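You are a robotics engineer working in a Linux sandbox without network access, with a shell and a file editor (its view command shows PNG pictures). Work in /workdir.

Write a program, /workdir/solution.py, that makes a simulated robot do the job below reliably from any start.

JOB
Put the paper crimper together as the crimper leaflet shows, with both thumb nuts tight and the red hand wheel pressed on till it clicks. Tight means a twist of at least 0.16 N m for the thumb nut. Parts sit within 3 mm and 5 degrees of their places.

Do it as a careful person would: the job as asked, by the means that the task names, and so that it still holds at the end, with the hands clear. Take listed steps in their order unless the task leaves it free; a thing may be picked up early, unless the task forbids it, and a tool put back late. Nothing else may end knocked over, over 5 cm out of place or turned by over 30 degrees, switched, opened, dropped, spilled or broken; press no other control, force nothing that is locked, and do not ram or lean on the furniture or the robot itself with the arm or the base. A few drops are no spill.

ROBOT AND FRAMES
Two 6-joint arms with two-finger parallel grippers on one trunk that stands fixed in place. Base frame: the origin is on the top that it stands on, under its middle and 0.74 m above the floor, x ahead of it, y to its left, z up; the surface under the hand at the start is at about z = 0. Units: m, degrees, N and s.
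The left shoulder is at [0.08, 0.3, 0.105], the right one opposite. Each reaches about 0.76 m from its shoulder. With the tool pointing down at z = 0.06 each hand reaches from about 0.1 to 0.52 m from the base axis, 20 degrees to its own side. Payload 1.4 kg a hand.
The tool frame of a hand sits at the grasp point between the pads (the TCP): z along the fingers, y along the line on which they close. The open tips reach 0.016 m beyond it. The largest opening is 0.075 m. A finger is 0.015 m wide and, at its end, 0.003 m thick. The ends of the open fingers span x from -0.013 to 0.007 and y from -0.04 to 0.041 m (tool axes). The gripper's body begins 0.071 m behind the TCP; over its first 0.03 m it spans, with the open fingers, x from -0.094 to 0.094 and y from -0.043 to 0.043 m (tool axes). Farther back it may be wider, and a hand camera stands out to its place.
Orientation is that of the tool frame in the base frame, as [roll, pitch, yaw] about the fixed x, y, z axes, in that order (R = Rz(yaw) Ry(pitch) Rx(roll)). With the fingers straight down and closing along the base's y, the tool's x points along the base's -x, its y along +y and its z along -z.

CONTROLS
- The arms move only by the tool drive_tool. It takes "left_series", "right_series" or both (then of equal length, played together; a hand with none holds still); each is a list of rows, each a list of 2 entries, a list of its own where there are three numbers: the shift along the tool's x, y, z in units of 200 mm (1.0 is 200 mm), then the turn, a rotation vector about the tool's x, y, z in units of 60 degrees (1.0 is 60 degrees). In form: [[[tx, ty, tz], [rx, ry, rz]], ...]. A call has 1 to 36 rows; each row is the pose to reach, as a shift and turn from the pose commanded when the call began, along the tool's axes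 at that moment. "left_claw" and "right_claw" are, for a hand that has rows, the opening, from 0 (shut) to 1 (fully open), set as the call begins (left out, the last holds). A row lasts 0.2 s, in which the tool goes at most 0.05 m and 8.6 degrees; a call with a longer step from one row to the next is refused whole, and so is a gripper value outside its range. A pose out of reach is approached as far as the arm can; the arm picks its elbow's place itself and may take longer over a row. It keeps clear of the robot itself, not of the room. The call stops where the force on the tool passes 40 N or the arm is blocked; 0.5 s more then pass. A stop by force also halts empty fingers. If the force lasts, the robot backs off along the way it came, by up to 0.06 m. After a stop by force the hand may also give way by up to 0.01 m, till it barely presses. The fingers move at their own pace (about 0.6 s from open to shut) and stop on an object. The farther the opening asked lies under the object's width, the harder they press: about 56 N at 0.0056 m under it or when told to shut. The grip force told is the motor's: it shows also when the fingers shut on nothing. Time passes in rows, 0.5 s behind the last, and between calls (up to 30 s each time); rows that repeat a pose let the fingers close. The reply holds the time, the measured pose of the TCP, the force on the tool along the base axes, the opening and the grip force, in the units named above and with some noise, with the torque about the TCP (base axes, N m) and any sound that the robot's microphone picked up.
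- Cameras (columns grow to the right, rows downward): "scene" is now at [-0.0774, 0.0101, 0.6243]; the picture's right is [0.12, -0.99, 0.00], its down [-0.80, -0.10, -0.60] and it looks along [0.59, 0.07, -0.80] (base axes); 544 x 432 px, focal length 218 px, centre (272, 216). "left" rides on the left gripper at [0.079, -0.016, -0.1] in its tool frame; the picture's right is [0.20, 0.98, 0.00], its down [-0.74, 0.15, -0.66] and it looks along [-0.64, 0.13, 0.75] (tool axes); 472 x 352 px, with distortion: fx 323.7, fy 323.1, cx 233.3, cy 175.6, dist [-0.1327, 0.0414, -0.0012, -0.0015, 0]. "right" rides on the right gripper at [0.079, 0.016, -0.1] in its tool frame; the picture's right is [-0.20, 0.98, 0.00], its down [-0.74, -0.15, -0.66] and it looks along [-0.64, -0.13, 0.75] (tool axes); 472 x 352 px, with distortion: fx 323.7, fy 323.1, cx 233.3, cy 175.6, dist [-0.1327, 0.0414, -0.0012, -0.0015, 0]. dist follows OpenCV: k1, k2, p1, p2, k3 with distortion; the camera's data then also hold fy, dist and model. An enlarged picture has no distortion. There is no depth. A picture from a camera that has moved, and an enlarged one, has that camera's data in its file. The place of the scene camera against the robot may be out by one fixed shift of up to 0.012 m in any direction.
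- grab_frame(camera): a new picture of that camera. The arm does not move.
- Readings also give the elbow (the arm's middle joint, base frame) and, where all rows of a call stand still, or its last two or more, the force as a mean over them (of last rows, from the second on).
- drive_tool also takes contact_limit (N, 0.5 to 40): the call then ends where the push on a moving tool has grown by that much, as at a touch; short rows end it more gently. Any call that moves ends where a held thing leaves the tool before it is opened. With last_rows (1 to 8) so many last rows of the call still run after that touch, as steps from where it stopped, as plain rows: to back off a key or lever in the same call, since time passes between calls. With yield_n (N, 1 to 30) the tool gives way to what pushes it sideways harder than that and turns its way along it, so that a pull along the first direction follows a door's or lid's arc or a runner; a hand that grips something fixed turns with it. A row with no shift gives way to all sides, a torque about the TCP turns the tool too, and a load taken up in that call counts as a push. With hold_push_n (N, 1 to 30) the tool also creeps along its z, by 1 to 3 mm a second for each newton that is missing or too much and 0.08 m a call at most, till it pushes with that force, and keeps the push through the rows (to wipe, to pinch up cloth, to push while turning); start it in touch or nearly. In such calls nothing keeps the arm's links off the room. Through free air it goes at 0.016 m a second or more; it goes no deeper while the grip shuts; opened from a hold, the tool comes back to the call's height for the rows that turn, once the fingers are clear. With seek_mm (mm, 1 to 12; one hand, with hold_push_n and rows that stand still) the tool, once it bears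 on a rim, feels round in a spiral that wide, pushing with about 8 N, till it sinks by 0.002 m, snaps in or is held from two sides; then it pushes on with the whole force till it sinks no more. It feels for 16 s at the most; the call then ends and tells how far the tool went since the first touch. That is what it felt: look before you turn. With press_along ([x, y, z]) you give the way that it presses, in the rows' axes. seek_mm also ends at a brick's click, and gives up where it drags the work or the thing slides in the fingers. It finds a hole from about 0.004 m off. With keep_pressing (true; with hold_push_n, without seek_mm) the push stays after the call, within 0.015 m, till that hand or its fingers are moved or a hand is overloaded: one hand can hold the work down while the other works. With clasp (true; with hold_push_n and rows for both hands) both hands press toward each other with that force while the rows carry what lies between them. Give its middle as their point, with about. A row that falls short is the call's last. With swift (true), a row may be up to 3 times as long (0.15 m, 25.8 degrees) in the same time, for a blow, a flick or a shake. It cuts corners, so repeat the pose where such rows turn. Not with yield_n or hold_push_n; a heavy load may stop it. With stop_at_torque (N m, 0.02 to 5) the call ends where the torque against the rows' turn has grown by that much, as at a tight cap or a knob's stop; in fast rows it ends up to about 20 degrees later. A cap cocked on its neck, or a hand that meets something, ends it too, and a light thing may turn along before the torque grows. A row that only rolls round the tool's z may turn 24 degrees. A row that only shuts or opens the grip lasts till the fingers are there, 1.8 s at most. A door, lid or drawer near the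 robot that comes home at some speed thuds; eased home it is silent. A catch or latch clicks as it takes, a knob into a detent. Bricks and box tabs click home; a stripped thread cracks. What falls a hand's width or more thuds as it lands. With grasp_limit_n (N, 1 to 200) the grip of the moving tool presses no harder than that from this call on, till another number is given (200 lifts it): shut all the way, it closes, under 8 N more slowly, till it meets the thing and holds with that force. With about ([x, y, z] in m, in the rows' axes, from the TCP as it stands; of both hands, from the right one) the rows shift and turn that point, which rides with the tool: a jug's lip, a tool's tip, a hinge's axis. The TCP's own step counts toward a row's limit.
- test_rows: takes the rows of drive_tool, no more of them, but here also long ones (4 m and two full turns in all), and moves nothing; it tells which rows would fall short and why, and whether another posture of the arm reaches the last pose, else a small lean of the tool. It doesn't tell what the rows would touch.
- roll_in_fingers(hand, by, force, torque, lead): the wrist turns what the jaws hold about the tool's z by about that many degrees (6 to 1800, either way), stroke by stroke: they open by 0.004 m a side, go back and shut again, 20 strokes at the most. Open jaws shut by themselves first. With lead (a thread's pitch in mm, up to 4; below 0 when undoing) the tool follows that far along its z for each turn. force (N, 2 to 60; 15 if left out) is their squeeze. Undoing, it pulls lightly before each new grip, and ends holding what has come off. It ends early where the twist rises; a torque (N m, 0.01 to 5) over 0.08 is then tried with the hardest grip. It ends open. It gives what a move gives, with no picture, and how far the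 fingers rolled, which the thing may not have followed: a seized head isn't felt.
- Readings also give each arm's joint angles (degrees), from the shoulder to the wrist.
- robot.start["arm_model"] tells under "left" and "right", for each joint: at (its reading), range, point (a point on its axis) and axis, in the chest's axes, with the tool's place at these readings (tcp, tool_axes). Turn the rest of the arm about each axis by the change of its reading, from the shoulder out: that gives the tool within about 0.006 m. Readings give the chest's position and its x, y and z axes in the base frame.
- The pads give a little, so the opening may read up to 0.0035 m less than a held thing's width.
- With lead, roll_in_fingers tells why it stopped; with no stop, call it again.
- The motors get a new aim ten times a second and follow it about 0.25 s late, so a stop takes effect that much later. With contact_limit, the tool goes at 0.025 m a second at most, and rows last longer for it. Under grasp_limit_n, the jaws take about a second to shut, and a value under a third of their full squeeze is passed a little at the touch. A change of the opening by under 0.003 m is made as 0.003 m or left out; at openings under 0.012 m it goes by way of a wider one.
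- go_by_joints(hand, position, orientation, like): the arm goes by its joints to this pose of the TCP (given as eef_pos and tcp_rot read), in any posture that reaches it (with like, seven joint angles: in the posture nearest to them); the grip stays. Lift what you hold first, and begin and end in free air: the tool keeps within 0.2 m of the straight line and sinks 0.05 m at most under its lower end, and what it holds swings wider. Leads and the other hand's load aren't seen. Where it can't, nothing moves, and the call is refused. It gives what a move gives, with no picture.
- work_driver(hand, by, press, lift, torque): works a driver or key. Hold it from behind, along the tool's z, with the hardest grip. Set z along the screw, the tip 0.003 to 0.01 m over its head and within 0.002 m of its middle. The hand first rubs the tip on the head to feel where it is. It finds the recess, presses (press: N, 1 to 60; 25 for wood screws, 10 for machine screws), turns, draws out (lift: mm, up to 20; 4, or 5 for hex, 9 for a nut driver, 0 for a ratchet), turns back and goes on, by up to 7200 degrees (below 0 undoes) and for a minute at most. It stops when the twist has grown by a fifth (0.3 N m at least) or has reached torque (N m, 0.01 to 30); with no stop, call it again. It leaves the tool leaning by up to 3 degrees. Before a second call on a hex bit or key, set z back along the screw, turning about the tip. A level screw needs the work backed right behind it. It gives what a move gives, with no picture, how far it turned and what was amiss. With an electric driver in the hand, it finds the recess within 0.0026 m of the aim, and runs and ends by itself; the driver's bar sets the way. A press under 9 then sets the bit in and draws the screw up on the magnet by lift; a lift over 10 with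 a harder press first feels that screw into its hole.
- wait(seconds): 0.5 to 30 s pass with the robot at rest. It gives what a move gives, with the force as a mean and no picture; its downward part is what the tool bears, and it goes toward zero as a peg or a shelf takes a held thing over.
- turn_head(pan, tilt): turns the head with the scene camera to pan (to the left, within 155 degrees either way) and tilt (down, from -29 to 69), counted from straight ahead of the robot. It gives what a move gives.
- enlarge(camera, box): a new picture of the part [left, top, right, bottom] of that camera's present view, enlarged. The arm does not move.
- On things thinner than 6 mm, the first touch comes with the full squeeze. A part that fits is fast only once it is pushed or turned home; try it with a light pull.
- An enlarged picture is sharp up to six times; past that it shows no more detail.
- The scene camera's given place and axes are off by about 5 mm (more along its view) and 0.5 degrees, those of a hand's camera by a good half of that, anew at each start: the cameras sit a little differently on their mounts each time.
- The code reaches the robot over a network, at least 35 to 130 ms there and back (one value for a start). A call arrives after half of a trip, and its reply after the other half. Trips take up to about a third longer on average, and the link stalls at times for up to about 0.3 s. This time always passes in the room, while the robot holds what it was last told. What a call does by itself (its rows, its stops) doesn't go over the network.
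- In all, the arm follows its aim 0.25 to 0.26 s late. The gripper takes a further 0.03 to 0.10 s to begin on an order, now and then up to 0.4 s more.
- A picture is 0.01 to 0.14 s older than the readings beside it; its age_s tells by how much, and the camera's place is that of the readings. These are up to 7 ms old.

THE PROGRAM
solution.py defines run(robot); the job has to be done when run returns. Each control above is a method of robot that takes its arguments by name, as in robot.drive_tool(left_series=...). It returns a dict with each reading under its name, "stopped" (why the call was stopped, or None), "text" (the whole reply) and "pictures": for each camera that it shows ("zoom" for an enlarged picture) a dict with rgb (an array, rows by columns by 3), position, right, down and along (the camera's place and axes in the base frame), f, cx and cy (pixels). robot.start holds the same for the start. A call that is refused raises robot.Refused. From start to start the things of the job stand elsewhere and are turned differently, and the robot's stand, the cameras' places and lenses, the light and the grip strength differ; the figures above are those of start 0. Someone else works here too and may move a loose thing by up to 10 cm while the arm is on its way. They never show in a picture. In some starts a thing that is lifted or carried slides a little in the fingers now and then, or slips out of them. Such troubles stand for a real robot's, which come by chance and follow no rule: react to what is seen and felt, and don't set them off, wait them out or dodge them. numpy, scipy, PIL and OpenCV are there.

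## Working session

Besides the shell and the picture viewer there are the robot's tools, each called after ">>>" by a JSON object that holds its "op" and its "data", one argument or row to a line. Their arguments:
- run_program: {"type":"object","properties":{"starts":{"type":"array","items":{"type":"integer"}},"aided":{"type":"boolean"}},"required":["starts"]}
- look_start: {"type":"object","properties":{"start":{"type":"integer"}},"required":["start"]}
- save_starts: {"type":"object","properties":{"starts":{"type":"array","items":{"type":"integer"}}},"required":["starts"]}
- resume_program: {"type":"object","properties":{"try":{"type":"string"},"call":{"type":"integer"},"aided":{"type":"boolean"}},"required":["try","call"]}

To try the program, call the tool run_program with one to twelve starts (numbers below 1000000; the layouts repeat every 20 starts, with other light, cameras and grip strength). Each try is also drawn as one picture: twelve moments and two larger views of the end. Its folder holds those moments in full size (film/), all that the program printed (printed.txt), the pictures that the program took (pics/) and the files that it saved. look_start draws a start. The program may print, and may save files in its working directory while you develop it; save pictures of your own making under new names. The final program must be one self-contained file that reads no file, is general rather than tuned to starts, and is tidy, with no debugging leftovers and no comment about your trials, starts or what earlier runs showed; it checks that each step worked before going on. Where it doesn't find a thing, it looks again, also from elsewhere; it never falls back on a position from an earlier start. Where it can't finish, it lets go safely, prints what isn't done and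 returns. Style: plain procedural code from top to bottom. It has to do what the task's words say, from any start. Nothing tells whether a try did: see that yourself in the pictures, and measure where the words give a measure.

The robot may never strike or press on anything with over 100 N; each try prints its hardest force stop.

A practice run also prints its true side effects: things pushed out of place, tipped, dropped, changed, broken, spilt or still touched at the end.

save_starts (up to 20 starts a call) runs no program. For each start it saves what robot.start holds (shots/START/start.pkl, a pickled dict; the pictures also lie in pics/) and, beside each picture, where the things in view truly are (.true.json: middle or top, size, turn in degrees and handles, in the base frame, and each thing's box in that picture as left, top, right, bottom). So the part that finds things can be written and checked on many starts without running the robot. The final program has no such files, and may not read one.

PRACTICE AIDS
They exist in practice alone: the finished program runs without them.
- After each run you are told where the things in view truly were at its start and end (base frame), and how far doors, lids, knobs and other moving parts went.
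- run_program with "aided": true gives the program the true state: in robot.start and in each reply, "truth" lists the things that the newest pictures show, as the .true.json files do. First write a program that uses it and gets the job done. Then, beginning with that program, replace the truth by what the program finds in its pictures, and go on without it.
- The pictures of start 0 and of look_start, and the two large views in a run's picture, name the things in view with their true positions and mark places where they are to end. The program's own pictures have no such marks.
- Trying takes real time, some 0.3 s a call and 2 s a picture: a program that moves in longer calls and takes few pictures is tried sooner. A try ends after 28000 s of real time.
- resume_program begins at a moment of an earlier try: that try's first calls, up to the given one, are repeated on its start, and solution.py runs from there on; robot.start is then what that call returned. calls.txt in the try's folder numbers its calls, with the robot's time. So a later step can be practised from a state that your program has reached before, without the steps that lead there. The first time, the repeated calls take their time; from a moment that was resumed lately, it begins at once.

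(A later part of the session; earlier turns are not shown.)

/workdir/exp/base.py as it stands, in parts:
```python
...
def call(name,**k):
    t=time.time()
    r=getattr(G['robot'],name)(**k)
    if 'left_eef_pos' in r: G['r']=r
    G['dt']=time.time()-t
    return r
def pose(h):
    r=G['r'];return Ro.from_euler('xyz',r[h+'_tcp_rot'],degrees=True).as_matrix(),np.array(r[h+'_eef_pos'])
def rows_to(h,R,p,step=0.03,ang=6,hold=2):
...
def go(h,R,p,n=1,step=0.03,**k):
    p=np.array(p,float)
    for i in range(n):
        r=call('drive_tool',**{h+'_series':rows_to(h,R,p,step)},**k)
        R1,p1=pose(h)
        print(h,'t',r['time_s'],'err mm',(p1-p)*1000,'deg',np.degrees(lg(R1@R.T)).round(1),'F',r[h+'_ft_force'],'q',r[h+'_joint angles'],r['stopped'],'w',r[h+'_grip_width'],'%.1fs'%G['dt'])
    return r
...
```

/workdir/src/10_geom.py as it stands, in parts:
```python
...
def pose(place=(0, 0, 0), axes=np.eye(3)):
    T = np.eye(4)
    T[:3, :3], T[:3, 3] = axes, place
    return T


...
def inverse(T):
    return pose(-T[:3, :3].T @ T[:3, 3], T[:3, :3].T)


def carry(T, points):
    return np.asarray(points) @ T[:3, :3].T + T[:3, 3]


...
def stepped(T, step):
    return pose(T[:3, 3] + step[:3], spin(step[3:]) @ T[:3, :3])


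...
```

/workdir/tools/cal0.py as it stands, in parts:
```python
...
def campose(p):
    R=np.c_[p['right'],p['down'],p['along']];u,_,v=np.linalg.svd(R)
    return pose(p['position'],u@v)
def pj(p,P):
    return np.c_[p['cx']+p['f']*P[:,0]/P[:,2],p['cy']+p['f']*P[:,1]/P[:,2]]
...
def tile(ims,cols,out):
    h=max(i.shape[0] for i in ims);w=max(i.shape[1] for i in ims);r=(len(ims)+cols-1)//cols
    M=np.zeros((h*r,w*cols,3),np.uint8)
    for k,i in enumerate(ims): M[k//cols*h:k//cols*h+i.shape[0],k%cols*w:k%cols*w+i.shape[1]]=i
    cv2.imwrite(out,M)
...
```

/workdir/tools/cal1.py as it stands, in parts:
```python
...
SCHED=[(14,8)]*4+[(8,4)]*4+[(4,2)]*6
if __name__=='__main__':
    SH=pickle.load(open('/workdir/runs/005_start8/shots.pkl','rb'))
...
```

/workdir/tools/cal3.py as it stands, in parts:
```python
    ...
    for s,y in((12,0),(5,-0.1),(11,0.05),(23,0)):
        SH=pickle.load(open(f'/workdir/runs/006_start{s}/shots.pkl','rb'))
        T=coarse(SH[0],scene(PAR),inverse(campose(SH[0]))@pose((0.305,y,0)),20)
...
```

View /workdir/view/a.png

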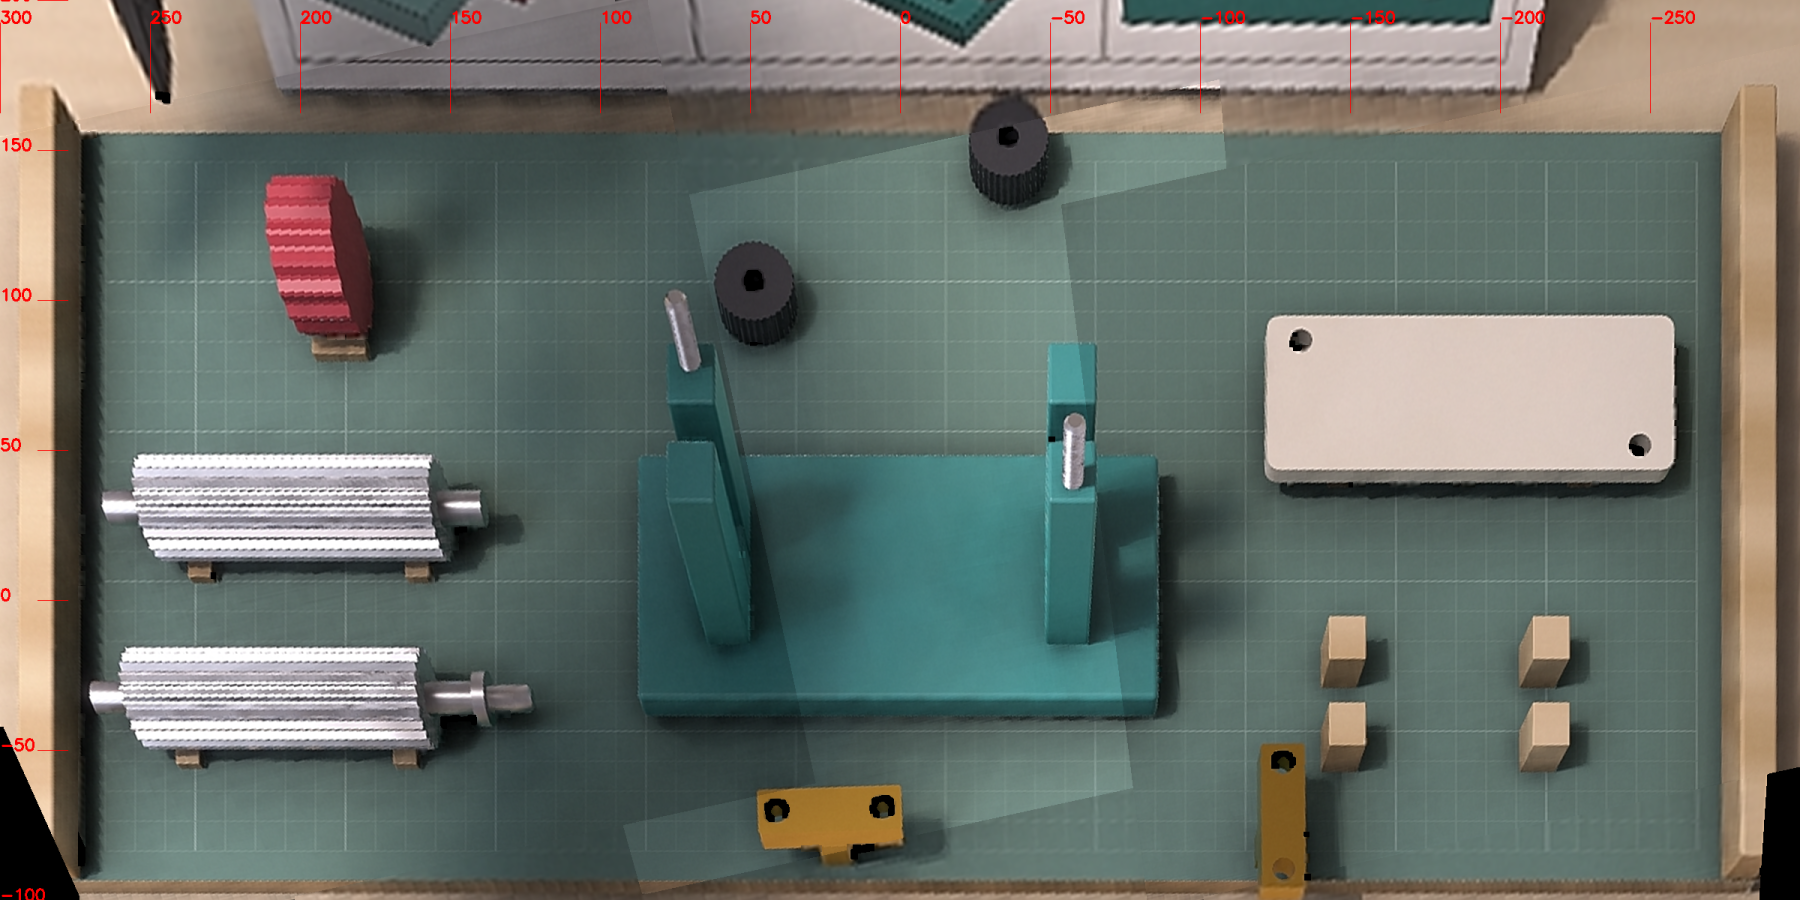

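```bash
cd /workdir; cat > tools/cal4.py <<'E'
from cal1 import *
def toolpose(rd,h): return pose(rd[h+'_eef_pos'],Rotation.from_euler('xyz',rd[h+'_tcp_rot'],degrees=True).as_matrix())
def contour(p):
    g=cv2.GaussianBlur(p['rgb'].astype(np.float32).mean(2),(0,0),0.8)
    lo=cv2.erode(g,np.ones((9,9)));hi=cv2.dilate(g,np.ones((9,9)))
    m=(g<0.55*np.percentile(g,75)).astype(np.uint8);m=cv2.morphologyEx(m,cv2.MORPH_OPEN,np.ones((3,3)))
    n,l=cv2.connectedComponents(m);m=np.isin(l,[x for x in np.unique(l[-1,60:-60]) if x]).astype(np.uint8)
    c=np.vstack([x[:,0] for x in cv2.findContours(m,cv2.RETR_EXTERNAL,cv2.CHAIN_APPROX_NONE)[0]])
    c=c[(c>5).all(1)&(c[:,0]<466)&(c[:,1]<345)]
    f=g-(lo+hi)/2;gx=cv2.Sobel(g,-1,1,0)/8;gy=cv2.Sobel(g,-1,0,1)/8
    gr=np.c_[gx[c[:,1],c[:,0]],gy[c[:,1],c[:,0]]];k=(np.linalg.norm(gr,axis=1)>10)
    c=c[k];gr=gr[k];return c+0.5-gr*(f[c[:,1],c[:,0]]/(gr**2).sum(1))[:,None]
NAMES=dict(xa=5,xb=-5,t0=2,z1=2,xa1=6,xb1=-15,t1=3.5,z2=-10,xa2=6,xb2=-25,t2=7,xa3=6,xb3=-55,t3=28,g3=1,g2=0,g0=0,tb1=3,tb2=5,tb3=15,z3=-52)
def finger(q,s,w):
    L=[[(q['xa'],q['g0'],16),(q['xb'],q['g0'],16),(q['xa'],q['t0'],16),(q['xb'],q['t0'],16)],
       [(q['xa1'],0,q['z1']),(q['xb1'],0,q['z1']),(q['xa1'],q['t1'],q['z1']),(q['xb1'],q['tb1'],q['z1'])],
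       [(q['xa2'],q['g2'],q['z2']),(q['xb2'],q['g2'],q['z2']),(q['xa2'],q['t2'],q['z2']),(q['xb2'],q['tb2'],q['z2'])],
       [(q['xa3'],q['g3'],q['z3']),(q['xb3'],q['g3'],q['z3']),(q['xa3'],q['t3'],q['z3']),(q['xb3'],q['tb3'],q['z3'])]]
    return [(np.array(a+b)+[0,w/2,0])*[1,s,1]*MM for a,b in zip(L,L[1:])]
def sd(p,T,solids,c):
    D=[]
    for S in solids:
        e=ConvexHull(pj(p,carry(T,S))).equations;D.append((c@e[:,:2].T+e[:,2]).max(1))
    return np.min(D,0)
if __name__=='__main__':
    V=[]
    for s in(12,5,11,23):
        for p in pickle.load(open(f'/workdir/runs/006_start{s}/shots.pkl','rb')):
            if p['tag'] in('fing','fingz'):
                h=p['cam'];w=p['read'][h+'_grip_width']*1000
                if w<5:continue
                T=inverse(campose(p))@toolpose(p['read'],h);c=contour(p)
                sol=finger(NAMES,1,w)+finger(NAMES,-1,w)
                ray=np.c_[(c-[p['cx'],p['cy']])/p['f'],np.ones(len(c))]@T[:3,:3]
                c=c[(np.abs(sd(p,T,sol,c))<25*p['f']/324)&(np.degrees(np.arctan2(-ray[:,0],ray[:,2]))<55)]
                V.append(dict(p=p,T=T,w=w,c=c[::3],g=(s,h)))
    gs=sorted({v['g'] for v in V});K=list(NAMES);x0=np.array([NAMES[k] for k in K],float)
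    def Tof(v,x):
        o=len(K)+6*gs.index(v['g']);return v['T']@stepped(np.eye(4),x[o:o+6]*np.r_[[MM]*3,[np.pi/180]*3])
    def res(x):
        q=dict(zip(K,x));r=[sd(v['p'],Tof(v,x),finger(q,1,v['w'])+finger(q,-1,v['w']),v['c'])*324/v['p']['f'] for v in V]
        return np.r_[np.concatenate(r),(x[:len(K)]-x0)/3,x[len(K):]/np.tile([1.7]*3+[0.2]*3,len(gs))]
    x=np.r_[x0,np.zeros(6*len(gs))]
    for fs,n in((3,6),(0.5,14)): r=least_squares(res,x,loss='cauchy',f_scale=fs,max_nfev=n,diff_step=None,x_scale='jac');x=r.x
    print({k:round(float(v),1) for k,v in zip(K,x)},np.median(np.abs(r.fun)));print(gs);print(x[len(K):].reshape(-1,6).round(2))
    q=dict(zip(K,x));ims=[]
    for v in V[:3]+V[9:12]:
        im=cv2.resize(np.ascontiguousarray(v['p']['rgb'][:,:,::-1]),None,fx=1.3,fy=1.3)
        for S in finger(q,1,v['w'])+finger(q,-1,v['w']):
            cv2.polylines(im,[(cv2.convexHull(pj(v['p'],carry(Tof(v,x),S)).astype(np.float32))*1.3*16-8).astype(np.int32)],True,(0,255,255),1,cv2.LINE_AA,4)
        ims.append(im)
    tile(ims,3,'/workdir/view/a.png')
E
time python3 tools/cal4.py
```

```text
{'xa': 5.1, 'xb': -5.8, 't0': 2.9, 'z1': 3.8, 'xa1': 5.3, 'xb1': -17.0, 't1': 5.1, 'z2': -9.7, 'xa2': 5.1, 'xb2': -28.3, 't2': 7.3, 'xa3': 5.7, 'xb3': -69.9, 't3': 25.9, 'g3': 3.6, 'g2': 0.6, 'g0': -0.1, 'tb1': -0.1, 'tb2': 0.5, 'tb3': 15.0, 'z3': -55.4} 0.25487256554844345
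[(5, 'left'), (5, 'right'), (11, 'left'), (11, 'right'), (12, 'left'), (12, 'right'), (23, 'left'), (23, 'right')]
[[ 2.7   2.88 -3.63  0.26  0.32 -0.05]
 [-0.77 -2.36  2.15  0.42  0.64  0.  ]
 [-0.04 -2.72 -0.5   0.65  0.26  0.18]
 [-1.58 -0.22  0.53 -0.12  0.06 -0.09]
 [-0.48 -1.79 -1.04 -0.1  -0.04  0.06]
 [-2.07  2.39 -5.04 -0.26  0.4   0.04]
 [-1.44  2.37 -0.42  0.34  0.28 -0.19]
 [-1.39 -1.98  0.03 -0.06  0.48 -0.15]]
real	0m29.885s
user	0m31.887s
sys	0m0.596s
```

```bash
cd /workdir && ls -la . tools exp src runs
```

```text
.:
total 52
drwxr-xr-x 10 agent agent 4096 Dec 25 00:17 .
drwxr-xr-x 22 root  root  4096 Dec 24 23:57 ..
drwxr-xr-x  2 agent agent 4096 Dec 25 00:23 exp
drwxr-xr-x  2 agent agent 4096 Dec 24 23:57 pics
drwxr-xr-x 23 agent agent 4096 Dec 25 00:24 runs
drwxr-xr-x 22 agent agent 4096 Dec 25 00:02 shots
-rw-r--r--  1 agent agent 5091 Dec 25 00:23 solution.py
drwxr-xr-x  2 agent agent 4096 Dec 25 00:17 src
drwxr-xr-x  3 agent agent 4096 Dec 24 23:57 start0
drwxr-xr-x  2 agent agent 4096 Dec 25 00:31 tools
drwxr-xr-x  2 agent agent 4096 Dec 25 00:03 view

exp:
total 28
drwxr-xr-x  2 agent agent 4096 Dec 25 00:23 .
drwxr-xr-x 10 agent agent 4096 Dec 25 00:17 ..
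-rw-r--r--  1 agent agent 3243 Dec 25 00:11 base.py
-rw-r--r--  1 agent agent  735 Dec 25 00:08 e1.py
-rw-r--r--  1 agent agent 2052 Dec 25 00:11 e2.py
-rw-r--r--  1 agent agent 1350 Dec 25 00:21 e3.py
-rw-r--r--  1 agent agent 1825 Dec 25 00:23 e4.py

runs:
total 92
drwxr-xr-x 23 agent agent 4096 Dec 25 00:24 .
drwxr-xr-x 10 agent agent 4096 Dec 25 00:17 ..
drwxr-xr-x  4 agent agent 4096 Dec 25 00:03 002_start0
drwxr-xr-x  4 agent agent 4096 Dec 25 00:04 003_start1
drwxr-xr-x  4 agent agent 4096 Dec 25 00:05 003_start10
drwxr-xr-x  4 agent agent 4096 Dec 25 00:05 003_start13
drwxr-xr-x  4 agent agent 4096 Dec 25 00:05 003_start14
drwxr-xr-x  4 agent agent 4096 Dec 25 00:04 003_start15
drwxr-xr-x  4 agent agent 4096 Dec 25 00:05 003_start16
drwxr-xr-x  4 agent agent 4096 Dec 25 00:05 003_start18
drwxr-xr-x  4 agent agent 4096 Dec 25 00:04 003_start2
drwxr-xr-x  4 agent agent 4096 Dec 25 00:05 003_start4
drwxr-xr-x  4 agent agent 4096 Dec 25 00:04 003_start6
drwxr-xr-x  4 agent agent 4096 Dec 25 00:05 003_start7
drwxr-xr-x  4 agent agent 4096 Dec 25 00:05 003_start9
drwxr-xr-x  4 agent agent 4096 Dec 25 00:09 004_start8
drwxr-xr-x  4 agent agent 4096 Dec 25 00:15 005_start8
drwxr-xr-x  4 agent agent 4096 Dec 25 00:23 006_start11
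drwxr-xr-x  4 agent agent 4096 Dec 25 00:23 006_start12
drwxr-xr-x  4 agent agent 4096 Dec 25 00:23 006_start23
drwxr-xr-x  4 agent agent 4096 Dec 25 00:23 006_start5
drwxr-xr-x  4 agent agent 4096 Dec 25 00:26 007_start3
drwxr-xr-x  4 agent agent 4096 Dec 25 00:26 007_start8

src:
total 16
drwxr-xr-x  2 agent agent 4096 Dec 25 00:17 .
drwxr-xr-x 10 agent agent 4096 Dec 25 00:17 ..
-rw-r--r--  1 agent agent 1285 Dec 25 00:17 10_geom.py
-rw-r--r--  1 agent agent 2721 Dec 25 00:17 20_shapes.py

tools:
total 44
drwxr-xr-x  2 agent agent 4096 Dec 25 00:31 .
drwxr-xr-x 10 agent agent 4096 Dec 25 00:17 ..
-rw-r--r--  1 agent agent 1916 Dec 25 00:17 cal0.py
-rw-r--r--  1 agent agent 5661 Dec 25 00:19 cal1.py
-rw-r--r--  1 agent agent 2034 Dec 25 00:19 cal2.py
-rw-r--r--  1 agent agent 2030 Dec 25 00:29 cal3.py
-rw-r--r--  1 agent agent 3535 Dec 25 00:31 cal4.py
-rw-r--r--  1 agent agent 1786 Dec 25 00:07 kin.py
-rw-r--r--  1 agent agent  545 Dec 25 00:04 lay.py
-rw-r--r--  1 agent agent  706 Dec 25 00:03 mont.py
```

```bash
cd /workdir && cat exp/base.py && cat src/10_geom.py src/20_shapes.py && cat tools/kin.py
```

```text
import numpy as np, pickle, time
from scipy.spatial.transform import Rotation as Ro
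np.set_printoptions(precision=4,suppress=True,linewidth=170)
G={}
def rv(v): return Ro.from_rotvec(v).as_matrix()
def lg(R): return Ro.from_matrix(R).as_rotvec()
def down(head,pitch=0,roll=0):
    return (Ro.from_euler('z',head,degrees=True)*Ro.from_euler('y',-pitch,degrees=True)*Ro.from_euler('x',roll,degrees=True)).as_matrix()@np.diag([-1.,1,-1])
def call(name,**k):
    t=time.time()
    r=getattr(G['robot'],name)(**k)
    if 'left_eef_pos' in r: G['r']=r
    G['dt']=time.time()-t
    return r
def pose(h):
    r=G['r'];return Ro.from_euler('xyz',r[h+'_tcp_rot'],degrees=True).as_matrix(),np.array(r[h+'_eef_pos'])
def rows_to(h,R,p,step=0.03,ang=6,hold=2):
    R0,p0=pose(h)
    d=R0.T@(p-p0);w=lg(R0.T@R)
    n=int(min(36-hold,max(1,np.ceil(max(np.linalg.norm(d)/step,np.degrees(np.linalg.norm(w))/ang)))))
    return [[list(d*min(1,i/n)/0.2),list(np.degrees(w)*min(1,i/n)/60)] for i in range(1,n+1+hold)]
def go(h,R,p,n=1,step=0.03,**k):
    p=np.array(p,float)
    for i in range(n):
        r=call('drive_tool',**{h+'_series':rows_to(h,R,p,step)},**k)
        R1,p1=pose(h)
        print(h,'t',r['time_s'],'err mm',(p1-p)*1000,'deg',np.degrees(lg(R1@R.T)).round(1),'F',r[h+'_ft_force'],'q',r[h+'_joint angles'],r['stopped'],'w',r[h+'_grip_width'],'%.1fs'%G['dt'])
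    return r
def rel(h,d=(0,0,0),w=(0,0,0),n=1,hold=2,**k):
    R0,p0=pose(h)
    dd=R0.T@np.array(d,float);ww=R0.T@np.array(w,float)
    r=call('drive_tool',**{h+'_series':[[list(dd*min(1,i/n)/0.2),list(ww*min(1,i/n)/60)] for i in range(1,n+1+hold)]},**k)
    R1,p1=pose(h)
    print('rel',np.array(d)*1000,w,'->',(p1-p0)*1000,np.degrees(lg(R1@R0.T)).round(2),'F',r[h+'_ft_force'],'T',r[h+'_wrist_torque'],r['stopped'],'w',r[h+'_grip_width'],r[h+'_grip_force'],'t',r['time_s'])
    return r
SH=[]
def shot(cam,box=None,tag=''):
    r=call('grab_frame',camera=cam) if box is None else call('enlarge',camera=cam,box=[int(x) for x in box])
    p=dict(r['pictures'][cam if box is None else 'zoom']);p['cam']=cam;p['tag']=tag;p['read']={k:v for k,v in G['r'].items() if k not in('pictures','text')}
    SH.append(p);pickle.dump(SH,open('shots.pkl','wb'))
    return p
def truth(name): return [t for t in G['robot'].start['truth'] if t['name']==name]
def init(robot): G['robot']=robot;G['r']=robot.start
JJ=[0,1,3,4,5,6]
def fk(h,q):
    m=G['robot'].start['arm_model'][h] if 'arm_model' in G['robot'].start else G['am'][h];R=np.eye(3);t=np.zeros(3);ax=[];pt=[];CH=np.array([0,0,0.105])
    for k,j in enumerate(JJ):
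        a=np.array(m['axis'][j]);p=np.array(m['point'][j])+CH
        ax.append(R@a);pt.append(R@p+t)
        r=rv(a/np.linalg.norm(a)*np.radians(q[k]-m['at'][j]))
        t=t+R@(p-r@p);R=R@r
    return R@np.array(m['tool_axes']).T,R@(np.array(m['tcp'])+CH)+t,np.array(ax),np.array(pt)
def joints(h): return np.array(G['r'][h+'_joint angles'])[JJ]
def proj(p,P):
    d=np.array(P)-p['position'];z=d@p['along']
    return p['cx']+p['f']*(d@p['right'])/z, p['cy']+p['f']*(d@p['down'])/z
def aim(h,head,pitch,P,dist):
    R=down(head,pitch);s=1 if h=='left' else -1
    c=np.array([0.079,-0.016*s,-0.1]);a=np.array([-0.56,0.10*s,0.82])
    return R,np.array(P)-R@(c+a*dist)
import cv2
import numpy as np
from scipy.ndimage import map_coordinates
from scipy.spatial import ConvexHull
from scipy.spatial.transform import Rotation

MM = 0.001
X, Y, Z = np.eye(3)


# ---------------------------------------------------------------- poses (4 x 4 matrices)

def pose(place=(0, 0, 0), axes=np.eye(3)):
    T = np.eye(4)
    T[:3, :3], T[:3, 3] = axes, place
    return T


def spin(vector):
    return Rotation.from_rotvec(vector).as_matrix()


def turn(axis, degrees):
    return spin(np.radians(degrees) * unit(axis))


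def rotvec(axes):
    return Rotation.from_matrix(axes).as_rotvec()


def unit(v):
    return np.asarray(v, float) / np.maximum(np.linalg.norm(v, axis=-1, keepdims=True), 1e-12)


def inverse(T):
    return pose(-T[:3, :3].T @ T[:3, 3], T[:3, :3].T)


def carry(T, points):
    return np.asarray(points) @ T[:3, :3].T + T[:3, 3]


def shifted(T, by):
    return pose(T[:3, 3] + by, T[:3, :3])


def gap(A, B):
    """Shift and turn, in the outer frame's axes, that lead from pose A to pose B."""
    return np.r_[B[:3, 3] - A[:3, 3], rotvec(B[:3, :3] @ A[:3, :3].T)]


def stepped(T, step):
    return pose(T[:3, 3] + step[:3], spin(step[3:]) @ T[:3, :3])


def angle(a, b):
    return np.degrees(np.arccos(np.clip(unit(a) @ unit(b), -1, 1)))


# ---------------------------------------------------------------- shapes made of convex solids

def ring(radius, x=0.0, y=0.0, sides=32):
    a = np.arange(sides) * 2 * np.pi / sides
    return np.c_[x + radius * np.cos(a), y + radius * np.sin(a)]


def prism(outline, low, high):
    """Corners of an upright prism; lengths in mm."""
    return np.array([[x, y, z] for z in (low, high) for x, y in outline]) * MM


def box(x0, x1, y0, y1, low, high):
    return prism([(x0, y0), (x1, y0), (x1, y1), (x0, y1)], low, high)


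def planes_of(corners):
    return np.unique(ConvexHull(corners).equations.round(8), axis=0)


def edges_of(corners, spacing):
    """Points on a convex solid's edges: place, direction and the two faces' normals."""
    hull, rows = ConvexHull(corners), []
    for i, (face, others) in enumerate(zip(hull.simplices, hull.neighbors)):
        for k, j in enumerate(others):
            n1, n2 = hull.equations[i, :3], hull.equations[j, :3]
            if j > i and n1 @ n2 < 0.9999:
                a, b = corners[np.delete(face, k)]
                count = max(1, int(np.linalg.norm(b - a) / spacing))
                rows += [np.r_[a + (b - a) * (s + 0.5) / count, unit(b - a), n1, n2] for s in range(count)]
    return np.array(rows)


def hole(radius, x, y, z, facing):
    """Edge points of a hole's rim in a level face that looks up (1) or down (-1)."""
    out = np.c_[ring(1, sides=24), np.zeros(24)]
    return np.c_[(np.array([x, y, z]) + radius * out) * MM, np.cross(Z, out), np.tile(facing * Z, (24, 2))]


def shape(solids, spacing, marks=()):
    """A thing as the fitter sees it: its solids' planes and the edge points that no other solid covers."""
    planes = [planes_of(s) for s in solids]
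    edges = list(marks)
    for i, solid in enumerate(solids):
        e = edges_of(solid, spacing * MM)
        for j, p in enumerate(planes):
            if j != i:
                e = e[(e[:, :3] @ p[:, :3].T + p[:, 3]).max(1) > 1e-5]
        edges.append(e)
    return {"planes": planes, "edges": np.vstack(edges), "corners": np.vstack(solids)}


def hidden(points, eye, things):
    """Which points the things, given as (shape, pose), hide from the eye."""
    out = np.zeros(len(points), bool)
    for form, T in things:
        back = inverse(T)
        start, rays = carry(back, eye), (points - eye) @ T[:3, :3]
        for p in form["planes"]:
            height, rate = p[:, :3] @ start + p[:, 3] + 1e-4, rays @ p[:, :3].T
            t = -height / np.where(np.abs(rate) < 1e-12, 1e-12, rate)
            enter = np.where(rate < 0, t, 0).max(1)
            leave = np.where(rate >= 0, t, 1).min(1)
            out |= np.maximum(enter, 0) < np.minimum(leave, 1)
    return out
import pickle,numpy as np
from scipy.spatial.transform import Rotation as Ro
st=pickle.load(open('/workdir/shots/0/start.pkl','rb'))
AM=st['arm_model'];CH=np.array([0,0,0.105])
J=[0,1,3,4,5,6]
def fk(h,q):
    m=AM[h];R=np.eye(3);t=np.zeros(3);ax=[];pt=[]
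    for k,j in enumerate(J):
        a=np.array(m['axis'][j]);p=np.array(m['point'][j])+CH
        ax.append(R@a);pt.append(R@p+t)
        r=Ro.from_rotvec(a/np.linalg.norm(a)*np.radians(q[k]-m['at'][j])).as_matrix()
        t=t+R@(p-r@p);R=R@r
    return R@np.array(m['tool_axes']).T,R@(np.array(m['tcp'])+CH)+t,np.array(ax),np.array(pt)
def ik(h,R,p,q0=None):
    m=AM[h];rg=np.array(m['range'])[J]
    q=np.array(m['at'])[J].copy() if q0 is None else np.array(q0,float)
    for i in range(100):
        r,t,ax,pt=fk(h,q)
        e=np.r_[p-t,0.2*Ro.from_matrix(R@r.T).as_rotvec()]
        if np.linalg.norm(e)<1e-5:break
        Jm=np.r_[np.cross(ax,t-pt).T,0.2*ax.T]
        d=np.linalg.solve(Jm.T@Jm+1e-5*np.eye(6),Jm.T@e)
        d*=min(1,0.3/np.abs(d).max())
        q=q+np.degrees(d)
    return q,np.linalg.norm(e),min((q-rg[:,0]).min(),(rg[:,1]-q).min())
def down(head,pitch=0,roll=0):
    # head: heading camera looks to; pitch>0: fingers lean forward
    return (Ro.from_euler('z',head,degrees=True)*Ro.from_euler('y',-pitch,degrees=True)*Ro.from_euler('x',roll,degrees=True)).as_matrix()@np.diag([-1.,1,-1])
if __name__=='__main__':
    np.set_printoptions(precision=3,suppress=True,linewidth=150)
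    for h in AM: 
        for k,v in AM[h].items(): print(h,k,v)
    for z in [0.01,0.05,0.12,0.14,0.16,0.18,0.2]:
        print(z,[ (r,int(ik('right',down(0),np.array([0.06+r,-0.3,z]))[2]) if ik('right',down(0),np.array([0.06+r,-0.3,z]))[1]<1e-4 else None) for r in [0.1,0.13,0.16,0.2,0.25,0.3,0.35,0.4,0.45,0.5,0.55]])
```

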